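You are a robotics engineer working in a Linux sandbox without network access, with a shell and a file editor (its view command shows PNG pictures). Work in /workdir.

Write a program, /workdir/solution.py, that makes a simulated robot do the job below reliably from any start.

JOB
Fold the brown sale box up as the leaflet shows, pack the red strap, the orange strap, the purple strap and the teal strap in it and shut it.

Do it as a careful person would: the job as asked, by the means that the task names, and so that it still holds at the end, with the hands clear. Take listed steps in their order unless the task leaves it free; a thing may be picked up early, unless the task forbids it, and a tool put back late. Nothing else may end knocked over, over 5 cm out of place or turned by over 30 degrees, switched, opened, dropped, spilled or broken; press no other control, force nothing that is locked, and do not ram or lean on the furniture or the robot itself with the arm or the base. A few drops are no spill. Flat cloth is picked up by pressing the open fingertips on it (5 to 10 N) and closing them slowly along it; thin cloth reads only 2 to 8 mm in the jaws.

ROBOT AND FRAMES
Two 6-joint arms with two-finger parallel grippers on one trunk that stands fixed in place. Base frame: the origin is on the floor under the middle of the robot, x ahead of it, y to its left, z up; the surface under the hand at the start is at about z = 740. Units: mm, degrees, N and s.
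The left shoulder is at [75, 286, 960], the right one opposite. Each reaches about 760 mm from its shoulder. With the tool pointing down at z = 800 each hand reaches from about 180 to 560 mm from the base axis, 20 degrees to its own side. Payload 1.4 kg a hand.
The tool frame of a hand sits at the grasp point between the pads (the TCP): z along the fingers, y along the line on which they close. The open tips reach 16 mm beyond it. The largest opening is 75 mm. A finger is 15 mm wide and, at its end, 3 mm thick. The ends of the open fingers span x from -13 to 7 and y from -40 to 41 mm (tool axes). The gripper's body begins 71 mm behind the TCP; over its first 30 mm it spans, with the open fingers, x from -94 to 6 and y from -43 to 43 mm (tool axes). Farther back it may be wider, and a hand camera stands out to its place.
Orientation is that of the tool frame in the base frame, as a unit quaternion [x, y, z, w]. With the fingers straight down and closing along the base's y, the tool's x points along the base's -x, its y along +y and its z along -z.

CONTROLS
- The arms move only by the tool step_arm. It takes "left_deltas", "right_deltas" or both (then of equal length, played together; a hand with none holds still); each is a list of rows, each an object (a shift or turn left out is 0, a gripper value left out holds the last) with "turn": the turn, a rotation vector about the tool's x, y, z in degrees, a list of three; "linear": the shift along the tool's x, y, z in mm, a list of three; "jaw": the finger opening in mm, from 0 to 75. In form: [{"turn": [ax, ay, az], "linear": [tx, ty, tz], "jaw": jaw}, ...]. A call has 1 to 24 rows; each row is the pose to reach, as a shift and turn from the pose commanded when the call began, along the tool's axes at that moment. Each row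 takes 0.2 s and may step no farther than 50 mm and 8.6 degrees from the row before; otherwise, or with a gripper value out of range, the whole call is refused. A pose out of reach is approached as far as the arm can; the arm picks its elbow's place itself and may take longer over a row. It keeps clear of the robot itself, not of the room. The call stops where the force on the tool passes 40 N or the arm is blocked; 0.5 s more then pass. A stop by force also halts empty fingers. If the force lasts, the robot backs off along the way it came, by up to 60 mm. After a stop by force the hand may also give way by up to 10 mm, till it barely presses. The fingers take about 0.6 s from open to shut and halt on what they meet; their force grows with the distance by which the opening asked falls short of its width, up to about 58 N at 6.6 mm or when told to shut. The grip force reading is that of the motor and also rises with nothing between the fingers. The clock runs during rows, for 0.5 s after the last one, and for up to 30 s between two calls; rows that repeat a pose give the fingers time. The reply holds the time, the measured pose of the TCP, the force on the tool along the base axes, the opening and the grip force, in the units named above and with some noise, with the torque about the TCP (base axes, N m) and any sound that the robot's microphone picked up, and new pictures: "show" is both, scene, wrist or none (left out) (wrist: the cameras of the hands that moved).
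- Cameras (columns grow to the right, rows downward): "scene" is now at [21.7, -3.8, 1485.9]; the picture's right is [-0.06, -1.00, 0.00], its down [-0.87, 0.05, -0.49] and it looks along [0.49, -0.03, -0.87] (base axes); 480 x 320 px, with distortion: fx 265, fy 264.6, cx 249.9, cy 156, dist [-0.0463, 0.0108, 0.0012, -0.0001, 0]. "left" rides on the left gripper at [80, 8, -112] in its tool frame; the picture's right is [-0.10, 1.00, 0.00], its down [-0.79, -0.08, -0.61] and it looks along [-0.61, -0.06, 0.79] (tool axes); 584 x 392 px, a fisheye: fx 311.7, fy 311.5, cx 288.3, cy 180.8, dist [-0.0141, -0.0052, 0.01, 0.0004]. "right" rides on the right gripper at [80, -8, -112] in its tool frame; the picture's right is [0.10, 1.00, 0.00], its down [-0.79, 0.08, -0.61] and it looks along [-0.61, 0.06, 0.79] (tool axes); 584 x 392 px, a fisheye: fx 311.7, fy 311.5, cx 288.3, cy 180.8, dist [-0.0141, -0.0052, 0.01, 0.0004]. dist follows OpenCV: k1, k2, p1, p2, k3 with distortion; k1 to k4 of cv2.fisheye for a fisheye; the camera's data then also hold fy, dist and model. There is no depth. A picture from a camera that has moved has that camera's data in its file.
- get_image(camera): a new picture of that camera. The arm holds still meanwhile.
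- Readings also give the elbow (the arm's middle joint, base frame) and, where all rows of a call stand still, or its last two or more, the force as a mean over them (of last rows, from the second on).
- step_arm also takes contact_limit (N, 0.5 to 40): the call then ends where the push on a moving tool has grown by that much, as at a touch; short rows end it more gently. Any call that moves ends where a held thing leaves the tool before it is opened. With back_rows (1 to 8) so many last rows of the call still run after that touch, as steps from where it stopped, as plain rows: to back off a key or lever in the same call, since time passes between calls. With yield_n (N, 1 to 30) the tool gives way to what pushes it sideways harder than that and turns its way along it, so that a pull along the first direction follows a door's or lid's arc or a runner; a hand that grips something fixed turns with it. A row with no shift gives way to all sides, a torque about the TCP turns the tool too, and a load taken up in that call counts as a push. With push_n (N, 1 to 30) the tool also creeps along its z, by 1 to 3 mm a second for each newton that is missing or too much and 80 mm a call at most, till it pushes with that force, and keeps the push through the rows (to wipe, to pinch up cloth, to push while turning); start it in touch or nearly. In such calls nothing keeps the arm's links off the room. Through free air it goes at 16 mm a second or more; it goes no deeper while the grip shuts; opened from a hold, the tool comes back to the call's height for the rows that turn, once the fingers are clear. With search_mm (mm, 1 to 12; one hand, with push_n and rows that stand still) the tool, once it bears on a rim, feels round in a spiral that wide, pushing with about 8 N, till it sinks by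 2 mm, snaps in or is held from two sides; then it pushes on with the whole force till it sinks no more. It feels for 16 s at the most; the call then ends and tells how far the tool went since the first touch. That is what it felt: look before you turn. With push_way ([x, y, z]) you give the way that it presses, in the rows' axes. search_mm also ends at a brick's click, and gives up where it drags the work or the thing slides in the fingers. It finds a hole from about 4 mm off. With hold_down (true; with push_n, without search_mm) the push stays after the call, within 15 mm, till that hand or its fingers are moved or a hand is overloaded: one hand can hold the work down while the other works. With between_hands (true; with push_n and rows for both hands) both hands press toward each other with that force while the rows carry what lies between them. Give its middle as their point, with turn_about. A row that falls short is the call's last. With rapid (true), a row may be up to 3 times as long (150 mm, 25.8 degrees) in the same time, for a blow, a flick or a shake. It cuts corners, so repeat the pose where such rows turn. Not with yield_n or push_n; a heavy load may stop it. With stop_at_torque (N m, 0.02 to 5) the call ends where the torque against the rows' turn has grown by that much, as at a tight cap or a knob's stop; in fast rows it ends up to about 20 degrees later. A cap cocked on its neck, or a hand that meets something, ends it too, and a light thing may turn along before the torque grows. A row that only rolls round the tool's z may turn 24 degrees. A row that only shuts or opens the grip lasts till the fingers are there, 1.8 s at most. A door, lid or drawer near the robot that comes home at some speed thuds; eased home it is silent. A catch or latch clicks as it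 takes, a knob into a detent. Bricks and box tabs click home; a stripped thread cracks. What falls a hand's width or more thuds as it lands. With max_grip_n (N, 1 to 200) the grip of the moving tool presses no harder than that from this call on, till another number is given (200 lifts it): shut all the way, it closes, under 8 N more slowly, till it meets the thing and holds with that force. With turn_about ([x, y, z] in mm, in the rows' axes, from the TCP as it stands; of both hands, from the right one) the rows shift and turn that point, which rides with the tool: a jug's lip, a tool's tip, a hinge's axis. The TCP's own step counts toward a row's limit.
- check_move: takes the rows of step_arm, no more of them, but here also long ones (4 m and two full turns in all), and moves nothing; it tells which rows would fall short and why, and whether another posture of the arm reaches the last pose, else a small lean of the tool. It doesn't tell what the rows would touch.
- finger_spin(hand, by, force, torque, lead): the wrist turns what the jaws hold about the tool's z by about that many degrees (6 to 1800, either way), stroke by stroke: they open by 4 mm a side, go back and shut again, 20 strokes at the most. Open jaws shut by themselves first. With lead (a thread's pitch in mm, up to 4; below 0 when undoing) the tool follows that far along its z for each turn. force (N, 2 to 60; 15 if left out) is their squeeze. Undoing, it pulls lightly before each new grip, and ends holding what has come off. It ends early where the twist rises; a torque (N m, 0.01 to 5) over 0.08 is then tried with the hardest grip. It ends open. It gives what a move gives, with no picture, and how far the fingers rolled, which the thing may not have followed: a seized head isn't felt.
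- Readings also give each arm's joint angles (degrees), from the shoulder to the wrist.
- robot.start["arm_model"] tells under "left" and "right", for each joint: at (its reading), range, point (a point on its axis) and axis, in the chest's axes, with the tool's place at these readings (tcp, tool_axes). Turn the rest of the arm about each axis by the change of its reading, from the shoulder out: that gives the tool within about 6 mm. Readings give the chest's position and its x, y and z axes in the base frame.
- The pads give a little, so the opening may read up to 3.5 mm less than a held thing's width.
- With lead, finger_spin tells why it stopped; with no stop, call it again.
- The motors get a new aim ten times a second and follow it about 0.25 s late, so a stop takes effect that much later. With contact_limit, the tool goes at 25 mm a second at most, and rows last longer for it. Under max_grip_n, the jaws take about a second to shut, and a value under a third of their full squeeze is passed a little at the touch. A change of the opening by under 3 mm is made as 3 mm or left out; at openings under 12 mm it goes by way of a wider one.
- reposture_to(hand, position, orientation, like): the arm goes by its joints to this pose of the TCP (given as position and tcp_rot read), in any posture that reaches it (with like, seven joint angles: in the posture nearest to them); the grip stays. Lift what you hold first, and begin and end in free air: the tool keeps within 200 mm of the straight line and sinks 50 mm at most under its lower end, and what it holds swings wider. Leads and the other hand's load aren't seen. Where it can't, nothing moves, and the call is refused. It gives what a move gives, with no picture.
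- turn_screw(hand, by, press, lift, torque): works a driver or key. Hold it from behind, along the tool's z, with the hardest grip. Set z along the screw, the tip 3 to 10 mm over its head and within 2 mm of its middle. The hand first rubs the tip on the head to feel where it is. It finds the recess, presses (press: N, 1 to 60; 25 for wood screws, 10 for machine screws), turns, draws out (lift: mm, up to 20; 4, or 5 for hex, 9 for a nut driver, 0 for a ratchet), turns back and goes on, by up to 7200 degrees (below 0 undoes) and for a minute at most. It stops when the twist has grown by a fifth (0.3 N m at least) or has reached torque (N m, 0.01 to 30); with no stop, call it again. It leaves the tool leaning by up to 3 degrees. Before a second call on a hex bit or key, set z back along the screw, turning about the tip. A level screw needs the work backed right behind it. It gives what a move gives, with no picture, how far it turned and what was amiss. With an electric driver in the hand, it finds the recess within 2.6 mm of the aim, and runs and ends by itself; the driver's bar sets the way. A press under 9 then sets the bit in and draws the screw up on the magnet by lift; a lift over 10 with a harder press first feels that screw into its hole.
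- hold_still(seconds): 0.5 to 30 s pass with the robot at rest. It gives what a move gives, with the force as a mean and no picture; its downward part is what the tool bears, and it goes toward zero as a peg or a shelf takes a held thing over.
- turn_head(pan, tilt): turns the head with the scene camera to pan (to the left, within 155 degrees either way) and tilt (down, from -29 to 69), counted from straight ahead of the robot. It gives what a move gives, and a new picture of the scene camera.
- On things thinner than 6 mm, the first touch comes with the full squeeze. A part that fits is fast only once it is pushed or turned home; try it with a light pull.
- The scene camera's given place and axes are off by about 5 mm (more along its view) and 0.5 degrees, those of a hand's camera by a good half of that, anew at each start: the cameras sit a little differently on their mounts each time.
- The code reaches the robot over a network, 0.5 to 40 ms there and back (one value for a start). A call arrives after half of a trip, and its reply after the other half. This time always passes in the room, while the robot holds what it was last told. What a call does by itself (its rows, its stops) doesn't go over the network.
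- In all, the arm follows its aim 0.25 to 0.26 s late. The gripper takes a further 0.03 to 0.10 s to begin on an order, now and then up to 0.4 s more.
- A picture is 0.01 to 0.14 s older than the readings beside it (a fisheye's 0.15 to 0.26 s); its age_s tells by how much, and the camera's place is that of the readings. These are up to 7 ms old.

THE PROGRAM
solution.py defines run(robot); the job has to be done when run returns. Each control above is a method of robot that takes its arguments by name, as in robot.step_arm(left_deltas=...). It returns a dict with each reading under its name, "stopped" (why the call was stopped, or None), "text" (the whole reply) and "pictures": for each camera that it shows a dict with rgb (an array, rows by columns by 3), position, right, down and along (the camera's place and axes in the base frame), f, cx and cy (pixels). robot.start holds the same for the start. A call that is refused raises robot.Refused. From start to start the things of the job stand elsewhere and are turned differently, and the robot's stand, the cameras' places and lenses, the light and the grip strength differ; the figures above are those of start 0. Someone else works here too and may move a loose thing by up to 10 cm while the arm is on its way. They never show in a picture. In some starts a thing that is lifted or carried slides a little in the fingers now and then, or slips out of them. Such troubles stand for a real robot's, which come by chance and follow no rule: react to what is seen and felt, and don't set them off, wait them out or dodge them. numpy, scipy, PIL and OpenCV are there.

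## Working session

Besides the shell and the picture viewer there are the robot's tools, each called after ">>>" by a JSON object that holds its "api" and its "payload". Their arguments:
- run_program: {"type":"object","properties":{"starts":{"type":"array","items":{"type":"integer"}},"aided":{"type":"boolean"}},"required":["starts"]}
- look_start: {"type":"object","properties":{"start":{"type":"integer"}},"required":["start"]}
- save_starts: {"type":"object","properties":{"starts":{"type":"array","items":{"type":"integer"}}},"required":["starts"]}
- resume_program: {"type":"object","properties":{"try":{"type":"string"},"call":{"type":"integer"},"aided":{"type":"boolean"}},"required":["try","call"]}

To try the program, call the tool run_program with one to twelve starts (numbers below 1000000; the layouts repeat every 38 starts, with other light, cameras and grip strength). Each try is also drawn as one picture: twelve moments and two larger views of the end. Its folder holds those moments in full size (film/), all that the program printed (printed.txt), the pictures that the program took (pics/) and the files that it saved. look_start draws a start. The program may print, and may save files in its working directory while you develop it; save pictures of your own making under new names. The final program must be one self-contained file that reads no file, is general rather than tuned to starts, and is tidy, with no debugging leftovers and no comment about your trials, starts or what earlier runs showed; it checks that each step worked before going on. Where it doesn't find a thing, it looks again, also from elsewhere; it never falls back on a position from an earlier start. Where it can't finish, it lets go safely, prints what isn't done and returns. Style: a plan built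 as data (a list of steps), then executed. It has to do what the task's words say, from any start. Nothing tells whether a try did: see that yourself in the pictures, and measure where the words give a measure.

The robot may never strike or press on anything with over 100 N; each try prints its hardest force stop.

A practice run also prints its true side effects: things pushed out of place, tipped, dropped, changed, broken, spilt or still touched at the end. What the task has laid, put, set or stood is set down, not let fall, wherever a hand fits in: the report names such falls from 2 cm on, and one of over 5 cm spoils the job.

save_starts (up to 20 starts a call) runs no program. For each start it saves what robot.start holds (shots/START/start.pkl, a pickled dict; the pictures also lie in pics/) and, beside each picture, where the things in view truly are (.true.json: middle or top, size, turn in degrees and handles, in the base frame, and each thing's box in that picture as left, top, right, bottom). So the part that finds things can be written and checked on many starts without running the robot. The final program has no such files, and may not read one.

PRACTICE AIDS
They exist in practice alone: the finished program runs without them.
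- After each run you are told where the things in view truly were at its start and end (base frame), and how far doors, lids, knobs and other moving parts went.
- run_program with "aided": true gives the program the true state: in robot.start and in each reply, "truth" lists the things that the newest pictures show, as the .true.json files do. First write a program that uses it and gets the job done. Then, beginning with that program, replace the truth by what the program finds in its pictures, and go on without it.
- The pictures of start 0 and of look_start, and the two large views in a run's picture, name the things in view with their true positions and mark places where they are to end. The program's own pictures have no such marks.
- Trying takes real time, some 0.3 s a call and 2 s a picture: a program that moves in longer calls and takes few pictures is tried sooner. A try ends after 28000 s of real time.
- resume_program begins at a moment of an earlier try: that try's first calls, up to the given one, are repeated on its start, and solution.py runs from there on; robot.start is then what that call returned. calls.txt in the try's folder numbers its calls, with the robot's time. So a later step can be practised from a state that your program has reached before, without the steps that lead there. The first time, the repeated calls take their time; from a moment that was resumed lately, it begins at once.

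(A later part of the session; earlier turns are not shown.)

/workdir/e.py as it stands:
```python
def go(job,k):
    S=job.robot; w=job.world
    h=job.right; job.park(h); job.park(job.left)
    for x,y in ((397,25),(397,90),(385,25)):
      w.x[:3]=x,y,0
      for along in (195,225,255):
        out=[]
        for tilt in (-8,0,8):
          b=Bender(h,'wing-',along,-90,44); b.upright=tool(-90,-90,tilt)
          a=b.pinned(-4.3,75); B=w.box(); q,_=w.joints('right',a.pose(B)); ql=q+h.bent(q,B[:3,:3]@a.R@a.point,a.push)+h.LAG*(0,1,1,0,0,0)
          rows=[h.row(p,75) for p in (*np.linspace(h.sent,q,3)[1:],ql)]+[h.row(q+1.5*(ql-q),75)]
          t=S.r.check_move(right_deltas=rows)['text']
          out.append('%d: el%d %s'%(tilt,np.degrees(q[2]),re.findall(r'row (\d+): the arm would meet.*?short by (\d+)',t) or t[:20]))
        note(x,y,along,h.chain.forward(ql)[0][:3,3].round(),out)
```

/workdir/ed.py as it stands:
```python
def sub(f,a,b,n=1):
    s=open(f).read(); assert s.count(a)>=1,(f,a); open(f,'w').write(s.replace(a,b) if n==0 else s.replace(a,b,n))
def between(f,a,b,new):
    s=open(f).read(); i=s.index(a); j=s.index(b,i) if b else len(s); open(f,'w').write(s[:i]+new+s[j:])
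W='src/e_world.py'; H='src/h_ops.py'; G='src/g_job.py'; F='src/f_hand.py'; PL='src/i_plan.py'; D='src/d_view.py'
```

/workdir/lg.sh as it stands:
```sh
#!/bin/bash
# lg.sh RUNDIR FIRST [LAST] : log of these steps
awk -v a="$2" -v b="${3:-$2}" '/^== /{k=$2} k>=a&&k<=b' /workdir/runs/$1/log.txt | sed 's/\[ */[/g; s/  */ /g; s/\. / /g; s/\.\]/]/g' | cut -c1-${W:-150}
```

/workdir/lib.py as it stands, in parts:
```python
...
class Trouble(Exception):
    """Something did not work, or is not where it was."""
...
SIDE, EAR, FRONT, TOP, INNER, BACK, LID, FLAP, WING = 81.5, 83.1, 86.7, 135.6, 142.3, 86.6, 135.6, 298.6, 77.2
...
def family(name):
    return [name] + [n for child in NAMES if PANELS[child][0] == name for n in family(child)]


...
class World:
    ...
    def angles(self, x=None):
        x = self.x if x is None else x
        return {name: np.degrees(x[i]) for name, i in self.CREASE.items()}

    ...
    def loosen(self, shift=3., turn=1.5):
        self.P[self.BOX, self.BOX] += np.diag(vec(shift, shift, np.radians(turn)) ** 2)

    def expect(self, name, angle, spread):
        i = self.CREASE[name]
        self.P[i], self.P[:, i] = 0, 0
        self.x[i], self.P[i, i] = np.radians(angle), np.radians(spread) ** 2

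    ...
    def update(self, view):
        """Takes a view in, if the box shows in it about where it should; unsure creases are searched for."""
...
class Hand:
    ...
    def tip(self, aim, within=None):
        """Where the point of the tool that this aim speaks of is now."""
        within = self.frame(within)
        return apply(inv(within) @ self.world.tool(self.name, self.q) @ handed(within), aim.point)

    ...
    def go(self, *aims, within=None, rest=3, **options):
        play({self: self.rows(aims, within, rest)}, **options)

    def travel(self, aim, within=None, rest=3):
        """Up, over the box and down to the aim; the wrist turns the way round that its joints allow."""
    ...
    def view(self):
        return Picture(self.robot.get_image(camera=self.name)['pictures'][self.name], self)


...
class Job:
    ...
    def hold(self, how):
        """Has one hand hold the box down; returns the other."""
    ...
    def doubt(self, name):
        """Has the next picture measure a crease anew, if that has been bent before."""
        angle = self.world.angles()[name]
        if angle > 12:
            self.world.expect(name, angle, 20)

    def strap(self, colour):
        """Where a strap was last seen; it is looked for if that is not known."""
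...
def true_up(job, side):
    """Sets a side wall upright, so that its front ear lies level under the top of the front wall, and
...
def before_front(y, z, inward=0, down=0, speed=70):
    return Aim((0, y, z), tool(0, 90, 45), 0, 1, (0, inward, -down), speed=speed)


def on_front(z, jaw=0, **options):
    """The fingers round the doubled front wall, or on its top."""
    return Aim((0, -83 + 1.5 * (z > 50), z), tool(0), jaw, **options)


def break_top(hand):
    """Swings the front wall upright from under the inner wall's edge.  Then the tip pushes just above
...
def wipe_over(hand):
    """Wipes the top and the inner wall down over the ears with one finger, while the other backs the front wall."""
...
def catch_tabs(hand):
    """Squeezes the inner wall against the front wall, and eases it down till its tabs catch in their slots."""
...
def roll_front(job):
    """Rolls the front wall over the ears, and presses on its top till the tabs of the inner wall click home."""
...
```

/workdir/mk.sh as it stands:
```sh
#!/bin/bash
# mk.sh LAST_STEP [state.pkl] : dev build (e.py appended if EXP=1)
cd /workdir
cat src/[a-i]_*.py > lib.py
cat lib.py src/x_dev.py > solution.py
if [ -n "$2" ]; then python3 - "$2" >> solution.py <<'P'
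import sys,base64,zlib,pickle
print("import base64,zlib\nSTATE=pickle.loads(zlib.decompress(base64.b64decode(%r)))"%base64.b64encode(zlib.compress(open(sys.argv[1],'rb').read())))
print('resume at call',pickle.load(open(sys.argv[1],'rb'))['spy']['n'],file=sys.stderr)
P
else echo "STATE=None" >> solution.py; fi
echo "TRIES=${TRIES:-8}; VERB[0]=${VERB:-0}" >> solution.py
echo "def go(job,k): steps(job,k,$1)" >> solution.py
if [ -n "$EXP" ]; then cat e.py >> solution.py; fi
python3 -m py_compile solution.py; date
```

View /workdir/v/o.png

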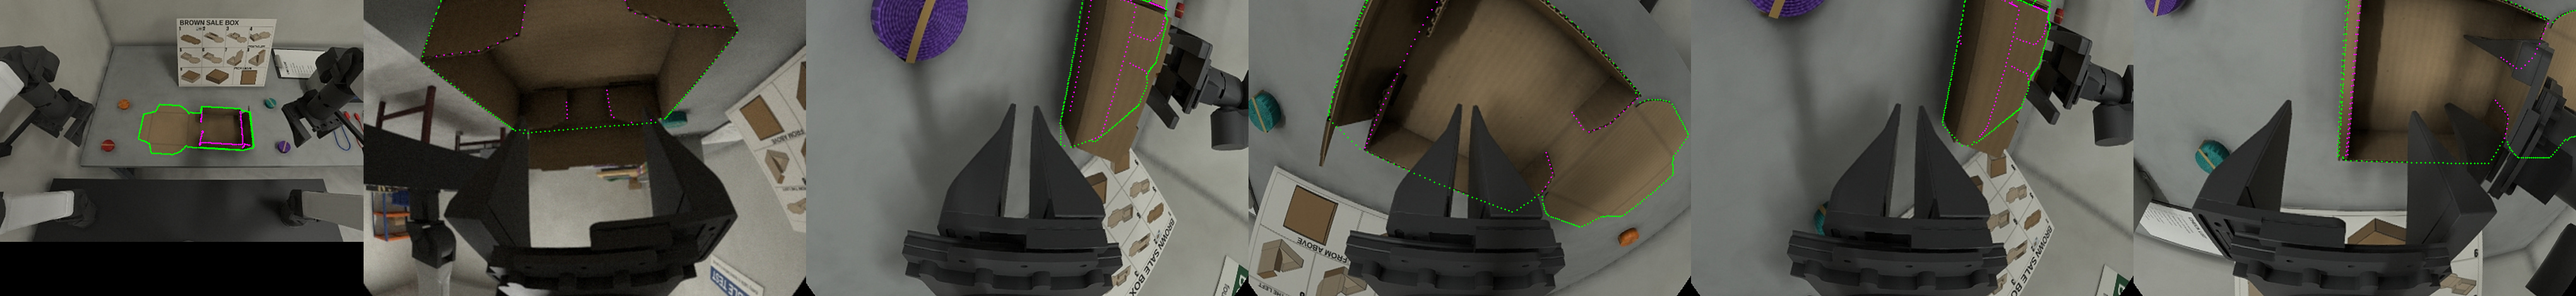

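```bash
cd /workdir && python3 - <<'E'
from ed import *
between(H,"        if hand.tip(aim)[1] > 18 + farther - FRONT:","    hand.go(before_front(-FRONT, 66)","""        if hand.tip(aim)[1] > 14 - FRONT:
            hand.go(before_front(26 - FRONT, 53, 4, 7, 40), rest=2)
            break
""")
between(H,"def roll_front(job):","    for force in (23, 27, 30):",'''def roll_front(job):
    """Rolls the front wall over the ears, and presses on its top till the tabs of the inner wall click home."""
    world, begun = job.world, job.world.angles()['front'] > 12
    for side, name in ((-1, 'side-'), (1, 'side+')):
        if begun and world.angles()[name] < 81:
            true_up(job, side)
    hand = job.hold('from behind')
    hand.travel(on_front(130, 75) if begun else before_front(-212, 50, speed=200))
    if begun:
        job.doubt(*family('front'))
    job.look(hand)
    rest = job.angle('front')
    if rest < 82:
        if begun:
            hand.travel(before_front(-212, 50, speed=200))
        for name, angle in dict(front=50, top=45, inner=50).items():
            world.expect(name, angle, 25)
        if rest < 28:
            break_top(hand)
        wipe_over(hand)
        catch_tabs(hand)
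    else:
        hand.go(on_front(90, 75))
    locked = ('top', 'inner', 'side+', 'side-', 'front ear+', 'front ear-')
    for name in locked:
        world.expect(name, 90, 1.5)
    world.expect('front', 70, 25)
    if not job.sees(hand) or job.angle('front') < 82:
        job.doubt(*locked)
        raise Trouble('the front wall has sprung back')
''')
between(G,"    def look(self, hand):","    def angle(self, name):",'''    def sees(self, hand):
        """Whether a picture from this hand shows the box; it brings the box and its creases up to date."""
        self.seen = hand.view()
        for shift, turn in ((2, 1), (10, 4)):
            self.world.loosen(shift, turn)
            if self.world.update(self.seen):
                return True
        return False

    def look(self, hand):
        if not self.sees(hand):
            raise Trouble('the box is not where it was')
        return self.seen

''')
between(G,"    def doubt(self, name):","    def strap(self, colour):",'''    def doubt(self, *names):
        """Has the next picture measure these creases anew, if they have been bent before."""
        for name in names:
            if self.world.angles()[name] > 12:
                self.world.expect(name, self.world.angles()[name], 20)

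''')
E
./mk.sh 12 runs/126_start37/s12.pkl
```

```text
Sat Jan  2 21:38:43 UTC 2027resume at call 288
```

>>> {"api": "resume_program", "payload": {"try": "126_start37", "call": 288, "aided": true}}

```text
start 37: the program ran to its end; ended at 987 s after 252 calls; force stops 1, the hardest at 91 N; side effects: sale box is still touched; sale box front is still touched; sale box roll is still touched; sale box inner is still touched; picture: runs/129_start37/film.png
truly, at the start (base frame, mm): brown sale box middle [364.0, -117.0, 741.0], turned 6.0 degrees; red strap middle [320.0, 326.0, 750.0], turned -91.0 degrees; brown sale box inside top [364.0, -115.0, 743.0], turned 6.0 degrees; orange strap middle [523.0, 296.0, 750.0], turned -63.0 degrees; purple strap middle [385.0, -386.0, 750.0], turned 156.0 degrees; teal strap middle [530.0, -378.0, 750.0], turned 23.0 degrees; brown sale box inner wall middle [382.0, -283.0, 741.0], turned to -0.0 degrees (shut 90.0, open 0.0); brown sale box wall top middle [379.0, -255.0, 741.0], turned to -0.0 degrees (shut 90.0, open 0.0); brown sale box front wall middle [376.0, -228.0, 741.0], turned to -0.0 degrees (shut 90.0, open 0.0); brown sale box left front ear middle [271.0, -240.0, 741.0], turned to -0.0 degrees (shut 90.0, open 0.0); brown sale box right front ear middle [482.0, -218.0, 741.0], turned to -0.0 degrees (shut 90.0, open 0.0); brown sale box left lid wing middle [246.0, 92.0, 741.0], turned to 0.0 degrees (shut 90.0, open 0.0); brown sale box left back ear middle [247.0, -18.0, 741.0], turned to 0.0 degrees (shut 90.0, open 0.0); brown sale box lid middle [341.0, 99.0, 741.0], turned to 0.0 degrees (shut 90.0, open 0.0); brown sale box back wall middle [353.0, -6.0, 741.0], turned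 to -0.0 degrees (shut 90.0, open 0.0); brown sale box lid flap middle [331.0, 200.0, 741.0], turned to 0.0 degrees (shut 90.0, open 0.0)
truly, at the end (base frame, mm): brown sale box middle [392.0, -106.0, 741.0], turned -2.0 degrees; brown sale box inside top [392.0, -105.0, 743.0], turned -2.0 degrees; orange strap middle [523.0, 296.0, 750.0], turned -63.0 degrees; purple strap middle [315.0, -387.0, 750.0], turned 153.0 degrees; teal strap middle [530.0, -378.0, 750.0], turned 23.0 degrees; brown sale box inner wall middle [389.0, -189.0, 790.0], turned to 103.2 degrees (shut 90.0, open 0.0); brown sale box wall top middle [388.0, -213.0, 790.0], turned to 17.0 degrees (shut 90.0, open 0.0); brown sale box front wall middle [389.0, -203.0, 764.0], turned to 66.2 degrees (shut 90.0, open 0.0); brown sale box left front ear middle [336.0, -177.0, 765.0], turned to 112.0 degrees (shut 90.0, open 0.0); brown sale box right front ear middle [442.0, -185.0, 765.0], turned to 103.4 degrees (shut 90.0, open 0.0); brown sale box right back ear middle [448.0, -24.0, 765.0], turned to 88.5 degrees (shut 90.0, open 0.0); brown sale box left back ear middle [341.0, -26.0, 765.0], turned to 98.6 degrees (shut 90.0, open 0.0); brown sale box right side middle [473.0, -109.0, 766.0], turned to 91.2 degrees (shut 90.0, open 0.0); brown sale box back wall middle [395.0, 5.0, 741.0], turned to 0.0 degrees (shut 90.0, open 0.0); brown sale box left side middle [311.0, -104.0, 766.0], turned to 92.1 degrees (shut 90.0, open 0.0); brown sale box lid middle [399.0, 111.0, 741.0], turned to -0.0 degrees (shut 90.0, open 0.0)
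truly, parts that move: brown sale box inner wall turns from 90 (shut) to 0 (open) degrees: -0 at the start, -0 to 117.4 on the way, 103.2 at the end; brown sale box wall top turns from 90 (shut) to 0 (open) degrees: -0 at the start, -0 to 68.6 on the way, 17 at the end; brown sale box front wall turns from 90 (shut) to 0 (open) degrees: -0 at the start, -0 to 93.1 on the way, 66.2 at the end; brown sale box left front ear turns from 90 (shut) to 0 (open) degrees: -0 at the start, -0 to 121.2 on the way, 112 at the end; brown sale box right front ear turns from 90 (shut) to 0 (open) degrees: -0 at the start, -0 to 133.3 on the way, 103.4 at the end; brown sale box left lid wing turns from 90 (shut) to 0 (open) degrees: 0 at the start, 0 to 0.1 on the way, 0.1 at the end; brown sale box left back ear turns from 90 (shut) to 0 (open) degrees: 0 at the start, 0 to 98.9 on the way, 98.6 at the end; brown sale box lid turns from 90 (shut) to 0 (open) degrees: 0 at the start, -0.1 to 0 on the way, -0 at the end
Trouble in "roll the front wall over the ears and lock it": the front wall has sprung back
Trouble in "roll the front wall over the ears and lock it": the inner wall does not go down
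Trouble in "roll the front wall over the ears and lock it": the inner wall does not go down
Trouble in "roll the front wall over the ears and lock it": stopped in row 4 (left hand): the force on the tool passed its limit at 91 N (the readings are from after the stop); the commanded pose is now the measured one
Trouble in "roll the front wall over the ears and lock it": the inner wall does not go down
Trouble in "roll the front wall over the ears and lock it": the inner wall does not go down
Trouble in "roll the front wall over the ears and lock it": the inner wall does not go down
Trouble in "roll the front wall over the ears and lock it": the inner wall does not go down
FAILED 12 roll the front wall over the ears and lock it
```

```bash
cd /workdir && W=200 ./lg.sh 129_start37 12 | head -70
```

```text
== 12 roll the front wall over the ears and lock it | call 288 t512 
 v0 l 0.91 box [392.4 -136.2 -3.5] err [-0.6 -4.2 -0.5] | off: T 15(1) I 0(15)
 295 l d[-2.7 4.3 -4.1] F[-2 2 23] w75 g0 
 v1 r 0.86 box [390.9 -134.3 -3.2] err [-2.1 -2.3 -0.2] | off: T 15(1) I 0(15)
 300 r d[0.1 -4.1 -1.9] F[3 -3 -1] w0 g14 I 27 T 10 F 82 FE- 88 FE+ 89 S- 84
 301 r d[-0.3 -1.1 0.6] F[-1 -0 2] w0 g13 I 20 T 6
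 302 r d[-2.6 0.8 -3.2] F[3 -4 -1] w0 g13 F 90 FE- 91 FE+ 90
 303 r d[-2.6 -2.6 -5.8] F[0 -7 4] w0 g13 T 11 FE- 99 FE+ 104
 304 r d[-2.3 -5.7 -4.4] F[2 -10 10] w0 g13 I 24 T 16 F 92 FE- 112 FE+ 129
 305 r d[-0.7 -2.3 -0.4] F[0 -1 -1] w0 g13 I 19 T 5 F 87 FE- 96 FE+ 89
 306 r d[0.6 -1.7 -2.4] F[3 -4 -1] w0 g13 T 8 F 91 FE+ 92
 307 r d[0.3 -2.4 -4.6] F[1 -7 5] w0 g14 I 29 T 15 FE- 106 FE+ 112 S+ 85
 308 r d[0.5 -4.8 -3.8] F[2 -8 9] w0 g13 I 31 T 24 F 93 FE- 119 FE+ 131
 309 r d[0.5 -6 1.3] F[1 -7 11] w0 g13 I 29 T 58 FE- 121 FE+ 133 S- 83
 310 r d[0.4 -0 -0.9] F[-4 2 1] w0 g14 I 18 T 27 F 52 FE- 96 FE+ 87
 311 r d[-1.8 3.2 0.5] F[1 -2 -0] w57 g0 T 29 F 85 FE+ 89
 312 r d[-1.8 -1.3 -6.3] F[3 -3 0] w53 g0 I 22 T 38 F 91 FE+ 93
 313 r d[-1.5 -3.7 -5.4] F[2 -2 1] w49 g0 I 26 T 46 FE+ 96
 314 r d[-1.3 -6.1 -2.7] F[2 -2 4] w45 g0 I 32 T 54 FE- 98 FE+ 99
 315 r d[-0.9 -7 3.9] F[-0 -3 5] w41 g0 I 37 T 55 S+ 84
 316 r d[-1.3 -6.3 8.3] F[-3 -3 11] w36 g0 I 48 FE+ 97
 317 r d[-2.3 0 2 ] F[-1 -1 6] w33 g1 I 74 T 60 FE- 93 FE+ 93 S- 86 S+ 86
 318 r d[-3.8 -1 0.1] F[-2 -1 3] w26 g1 I 92 T 65 F 88 FE- 90 FE+ 90
 319 r d[-3.1 3.4 1.6] F[2 2 -1] w8 g43 I 112 T 68 F 90 S- 88 S+ 88
 322 r d[-3.6 -0 5.6] F[0 -0 16] w8 g42 
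 326 r d[-3.7 0.2 2.8] F[-1 -1 13] w9 g8 
 330 r d[-3.4 -0.3 2.4] F[0 -1 13] w9 g8 
 331 r d[-2 5 5.6] F[0 1 -1] w30 g0 I 99 T 59 F 88
 332 r d[0.8 3.5 0.6] F[0 0 -1] w74 g0 I 66 T 39 F 52 FE+ 87
 v2 r 0.52/0.76 box [389.3 -133.1 -3.4] err [-3.7 -0.1 -0.4] F 48(52) | off: T 90(39) I 90(66) S- 93(87)
Trouble in "roll the front wall over the ears and lock it": the front wall has sprung back
 v3 s 0.96/0.97 box [394.9 -134 -3.5] err [1.9 -1 0.5] T 90(39) I 43(66) S+ 89(87) FE+ 42(87) S- 69(87) FE- 109(89) 
 v4 l 0.64 box [393.8 -137.7 -3.4] err [0.8 -4.7 0.6] | off: T 90(39) I 43(66) FE+ 43(87) S- 70(87) FE- 109(89)
 345 l d[-2.3 3.1 -0.8] F[0 1 19] w75 g0 S+ 87
 348 r d[-1 2.8 -0.1] F[4 2 -0] w0 g22 F 39
 349 r d[-0.4 1.7 0.6] F[1 -1 -1] w0 g22 F 41
 v5 r 0.76/0.76 box [394.7 -138.5 -3.2] err [1.7 -5.5 0.8] FE- 95(89) | off: F 47(41) T 90(39) I 43(66) FE+ 45(87) S- 79(87)
 353 r d[-4 0.4 -1.5] F[-3 -1 0] w0 g24 S- 92
 354 r d[-0.4 2.3 0.4] F[1 -1 -1] w0 g23 S- 87
 v6 r 0.88/0.79 box [393 -137.4 -3.5] err [0 -4.4 0.5] S- 89(87) | off: F 47(41) T 90(39) I 43(66) FE+ 45(87) FE- 95(89)
 v7 l 0.95 box [393.4 -136.6 -3.6] err [0.4 -3.6 -0.6] | off: F 47(41) T 90(39) I 43(66) FE+ 45(87) FE- 95(89)
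 360 l d[-3.2 6 -4.5] F[-1 0 22] w75 g0 
 v8 r 0.79/0.96 box [394.1 -136.3 -3.6] err [1.1 -3.3 -0.6] F 40(41) T 92(39) I 8(66) | off: FE+ 45(87) FE- 95(89)
 364 r d[-2.3 1.6 5.5] F[3 -3 1] w56 g0 F 51
 365 r d[-1.5 -9.9 2.6] F[2 -8 8] w53 g0 F 57
 366 r d[-1.5 -9.7 5.1] F[1 -8 9] w48 g0 F 64
 367 r d[-2.1 -19.3 -1.6] F[1 -6 7] w45 g0 I 71 T 42 F 52
 368 r d[-1.9 -18.4 2.2] F[-3 -5 7] w42 g2 I 75 T 44 F 57 FE- 93 FE+ 94
 369 r d[-2 -17.4 7.4] F[-1 -6 13] w36 g8 I 86 T 36 F 62 FE- 97 FE+ 98 S- 90 S+ 90
 370 r d[-2.1 -12.1 18 ] F[-1 -4 18] w36 g13 I 93 T 28 F 68 FE- 103 FE+ 103 S- 92 S+ 92
 371 r d[-1.8 -4.5 29.1] F[-3 -8 23] w35 g20 I 99 T 22 F 70
Trouble in "roll the front wall over the ears and lock it": the inner wall does not go down
 v9 s 0.99/0.98 box [395.2 -134.6 -3.6] err [1.2 -1.6 0.4] F 49(52) T 54(39) I 58(66) | off: FE+ 45(87)
 v10 l 0.99 box [394.3 -136.3 -3.7] err [0.3 -3.3 0.3] | off: T 51(39) I 54(66) FE+ 45(87)
 384 l d[-4.9 5.3 -4.1] F[-2 3 22] w75 g0 
 v11 r 0.73/0.94 box [394.5 -132.8 -3.4] err [0.5 0.2 0.6] F 48(52) T 50(39) I 57(66) | off: FE+ 46(87)
 388 r d[-3 5.8 0.2] F[5 -4 -2] w57 g0 F 56
 389 r d[-3.6 -2.3 -10.5] F[3 -2 -2] w53 g0 F 62
 390 r d[-3.4 -4.2 -11.3] F[3 -1 0] w49 g0 I 69 T 41 F 68
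 391 r d[-3.9 -5.4 -9.1] F[1 -1 1] w45 g0 I 73 T 42 F 74 FE- 101 FE+ 92
 392 r d[-3.5 -6.4 -5.7] F[-1 -1 -0] w41 g0 I 77 F 77 FE+ 88 S- 92
 !! stop 393 stopped in row 5 (right hand): the held thing left the tool; the commanded 
 396 r d[-4.1 -5.1 -0.1] F[-3 -2 7] w36 g10 I 97 T 25 F 82
 397 r d[-3.8 -2.5 10.9] F[-2 -4 13] w36 g12 I 104 T 18 F 84
 398 r d[-3.5 5 19.6] F[1 -1 17] w33 g20 I 116 T 9 F 88
Trouble in "roll the front wall over the ears and lock it": the inner wall does not go down
 v12 s 1.00/0.99 box [395.8 -133.4 -3.5] err [1.8 -1.4 -0.5] F 45(52) T 57(22) I 35(64) | off: FE+ 46(87)
 v13 l 0.82 box [395 -134.6 -3.6] err [1 -2.6 -0.6] | off: F 45(52) T 55(22) I 32(64) FE+ 46(87)
 410 l d[-4.7 7.4 -5.6] F[-0 -0 22] w75 g0 
 v14 r 0.82/0.96 box [395.5 -133.4 -3.4] err [1.5 -1.4 -0.4] F 47(52) T 51(22) I 39(64) | off: FE+ 46(87)
```

```bash
cd /workdir && wc -l src/*.py && cat src/i_plan.py && cat src/g_job.py
```

```text
  104 src/a_math.py
   43 src/b_kin.py
   80 src/c_model.py
  109 src/d_view.py
  256 src/e_world.py
  216 src/f_hand.py
  130 src/g_job.py
  715 src/h_ops.py
   57 src/i_plan.py
   99 src/x_dev.py
 1809 total


Step = namedtuple('Step', 'text action arguments', defaults=[()])

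PLAN = [
    Step('find the box and the straps', find_everything),
    Step('move the straps out of the way', make_room),
    Step('slide the blank within reach', square_up),
    Step('fold the far side up', fold_side, ('side+',)),
    Step('fold the near side up', fold_side, ('side-',)),
    Step('crease the top of the front wall', crease_top),
    Step('turn the far back ear in', tuck_ear, (1, LID_END)),
    Step('turn the near back ear in', tuck_ear, (-1, LID_END)),
    Step('turn the far front ear in', tuck_ear, (1, FRONT_END)),
    Step('turn the near front ear in', tuck_ear, (-1, FRONT_END)),
    Step('set the near side upright', true_up, (-1,)),
    Step('set the far side upright', true_up, (1,)),
    Step('roll the front wall over the ears and lock it', roll_front),
    Step('crease the flap', crease_on_lid, ('flap', 0, 0, 85, 168)),
    Step('crease the far wing', crease_on_lid, ('wing+', 225, -90, 87, 168)),
    Step('crease the near wing', crease_on_lid, ('wing-', 225, -90, 38, 92)),
    Step('fold the back wall up', raise_back),
    *[Step(f'pack the {colour} strap', pack, (colour,)) for colour in STRAPS],
    Step('shut the lid', shut)]
AT_WORK_PLACE = (fold_side, crease_top, tuck_ear, true_up, roll_front, crease_on_lid, raise_back)
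TRIES = 8


def carry_out(job, step):
    """Does a step, which checks itself; after trouble the hands let go and the box is found anew."""
    for attempt in range(TRIES):
        try:
            if attempt:
                job.let_go()
                job.survey()
            if step.action in AT_WORK_PLACE and drift(job) > 20 and job.world.angles()['back'] < 10:
                job.let_go()
                make_room(job)
                square_up(job)
            step.action(job, *step.arguments)
            return True
        except (Trouble, job.robot.Refused) as trouble:
            print(f'Trouble in "{step.text}": {trouble}')
            if "robot's body" in str(trouble) and step.action in AT_WORK_PLACE:
                job.work[0] = min(job.work[0] + 12, 430)
    return False


def run(robot):
    job = Job(robot)
    done = next((k for k, step in enumerate(PLAN) if not carry_out(job, step)), len(PLAN))
    for finish in (put_back, Job.let_go):
        try:
            finish(job)
        except (Trouble, robot.Refused) as trouble:
            print(f'Trouble in letting go: {trouble}')
    print('Not done: ' + '; '.join(step.text for step in PLAN[done:]) if PLAN[done:] else 'The box is packed and shut.')


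LID_END, FRONT_END = 1, -1
STRAPS = ('red', 'orange', 'purple', 'teal')

# Ways to hold the box down: the end whose hand does it, the place, the tool, the opening, the force.
HOLDS = {'by the front': (FRONT_END, (0, -121, CARD), tool(90, 90, 38), 75, 12),
         'by the lid': (LID_END, (0, 150, CARD), tool(-90, -90, 35), 75, 15),
         'from behind': (LID_END, (0, 28, CARD), tool(-90, -90, 40), 75, 20),
         'by the base': (FRONT_END, (0, -36, CARD), tool(90, 90, 30), 60, 18),
         'by the rim': (FRONT_END, (0, -74, 51), tool(0, 90, 45), 0, 18)}


class Job:
    """The two hands and what they know of the table."""

    def __init__(self, robot):
        self.robot, self.world = robot, World(robot.start)
        self.left, self.right = self.hands = [Hand(robot, self.world, name) for name in HANDS]
        self.left.other, self.right.other = self.right, self.left
        self.found, self.seen, self.edge, self.end, self.bare, self.work = False, None, None, None, None, None
        self.straps, self.packed = {}, {}

    def hand(self, end):
        return self.left if end * self.world.mirror > 0 else self.right

    def aside(self, hand, x, y):
        side = 1 if hand is self.left else -1
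        hand.travel(Aim((x, side * y, 240), tool(-side * 20), 0 if hand.carries else 75), TABLE)

    def park(self, hand):
        if hand.post != 'parked':
            self.aside(hand, 240, 340)
            hand.post = 'parked'

    def alone(self, hand):
        self.park(hand.other)
        return hand

    def hold(self, how):
        """Has one hand hold the box down; returns the other."""
        end, place, R, jaw, force = HOLDS[how]
        hand, place = self.hand(end), vec(*place)
        if hand.post != how:
            self.alone(hand).travel(Aim(place + 70 * Z, R, jaw))
            self.look(hand)
            hand.go(Aim(place + 6 * Z, R, jaw, speed=100))
            hand.settle(1.5)
            press = Aim(place, R, jaw, push=-force * Z)
            hand.go(Aim(place, R, jaw, speed=30), press, rest=1)
            if not -13 < hand.tip(press)[2] - place[2] < 6:
                raise Trouble(f'the hand does not bear on the box {how}')
            hand.post = how
        return hand.other

    def views(self):
        """The table from the head, with the arms out of the way, and then from each hand."""
        for hand in self.hands:
            self.park(hand)
        yield Picture(self.robot.get_image(camera='scene')['pictures']['scene'])
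        for hand in self.hands:
            for place in ((300, 340), (400, 280), (380, 100)):
                self.aside(hand, *place)
                yield hand.view()
            self.park(hand)

    def survey(self):
        """Finds the box, wherever it is now; returns the view that shows it."""
        for view in self.views():
            self.seen = view
            self.world.loosen()
            if self.found and self.world.update(view):
                return view
            yaw = np.degrees(self.world.x[2])
            self.world.search_box(view, yaw + np.arange(-45, 46, 3) if self.found else np.arange(0, 360, 4))
            if self.world.update(view):
                self.found = True
                return view
        raise Trouble('the box is nowhere to be seen')

    def sees(self, hand):
        """Whether a picture from this hand shows the box; it brings the box and its creases up to date."""
        self.seen = hand.view()
        for shift, turn in ((2, 1), (10, 4)):
            self.world.loosen(shift, turn)
            if self.world.update(self.seen):
                return True
        return False

    def look(self, hand):
        if not self.sees(hand):
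            raise Trouble('the box is not where it was')
        return self.seen

    def angle(self, name):
        """The angle of a crease in the last view, also if that is far from what was expected."""
        if name in self.world.unsure():
            self.world.expect(name, 50, 35)
            self.world.update(self.seen)
        if name in self.world.unsure():
            raise Trouble(f'the {name} panel does not show')
        return self.world.angles()[name]

    def doubt(self, *names):
        """Has the next picture measure these creases anew, if they have been bent before."""
        for name in names:
            if self.world.angles()[name] > 12:
                self.world.expect(name, self.world.angles()[name], 20)

    def strap(self, colour):
        """Where a strap was last seen; it is looked for if that is not known."""
        if colour not in self.straps:
            spots = (self.world.find_strap(view, colour) for view in self.views())
            spot = next((spot for spot in spots if spot is not None), None)
            if spot is None:
                raise Trouble(f'the {colour} strap is nowhere to be seen')
            self.straps[colour] = spot
        return self.straps[colour]

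    def nearest(self, spot):
        return self.left if spot[1] > 0 else self.right

    def let_go(self):
        """Takes both hands off the box; a strap stays in its hand."""
        self.left.in_step = self.right.in_step = False
        for hand in sorted(self.hands, key=lambda hand: hand.post in HOLDS):
            if not hand.carries and hand.jaw < hand.width + 3:
                hand.jaw = min(hand.width + 15, 75)
                hand.wait(3)
            self.park(hand)
```

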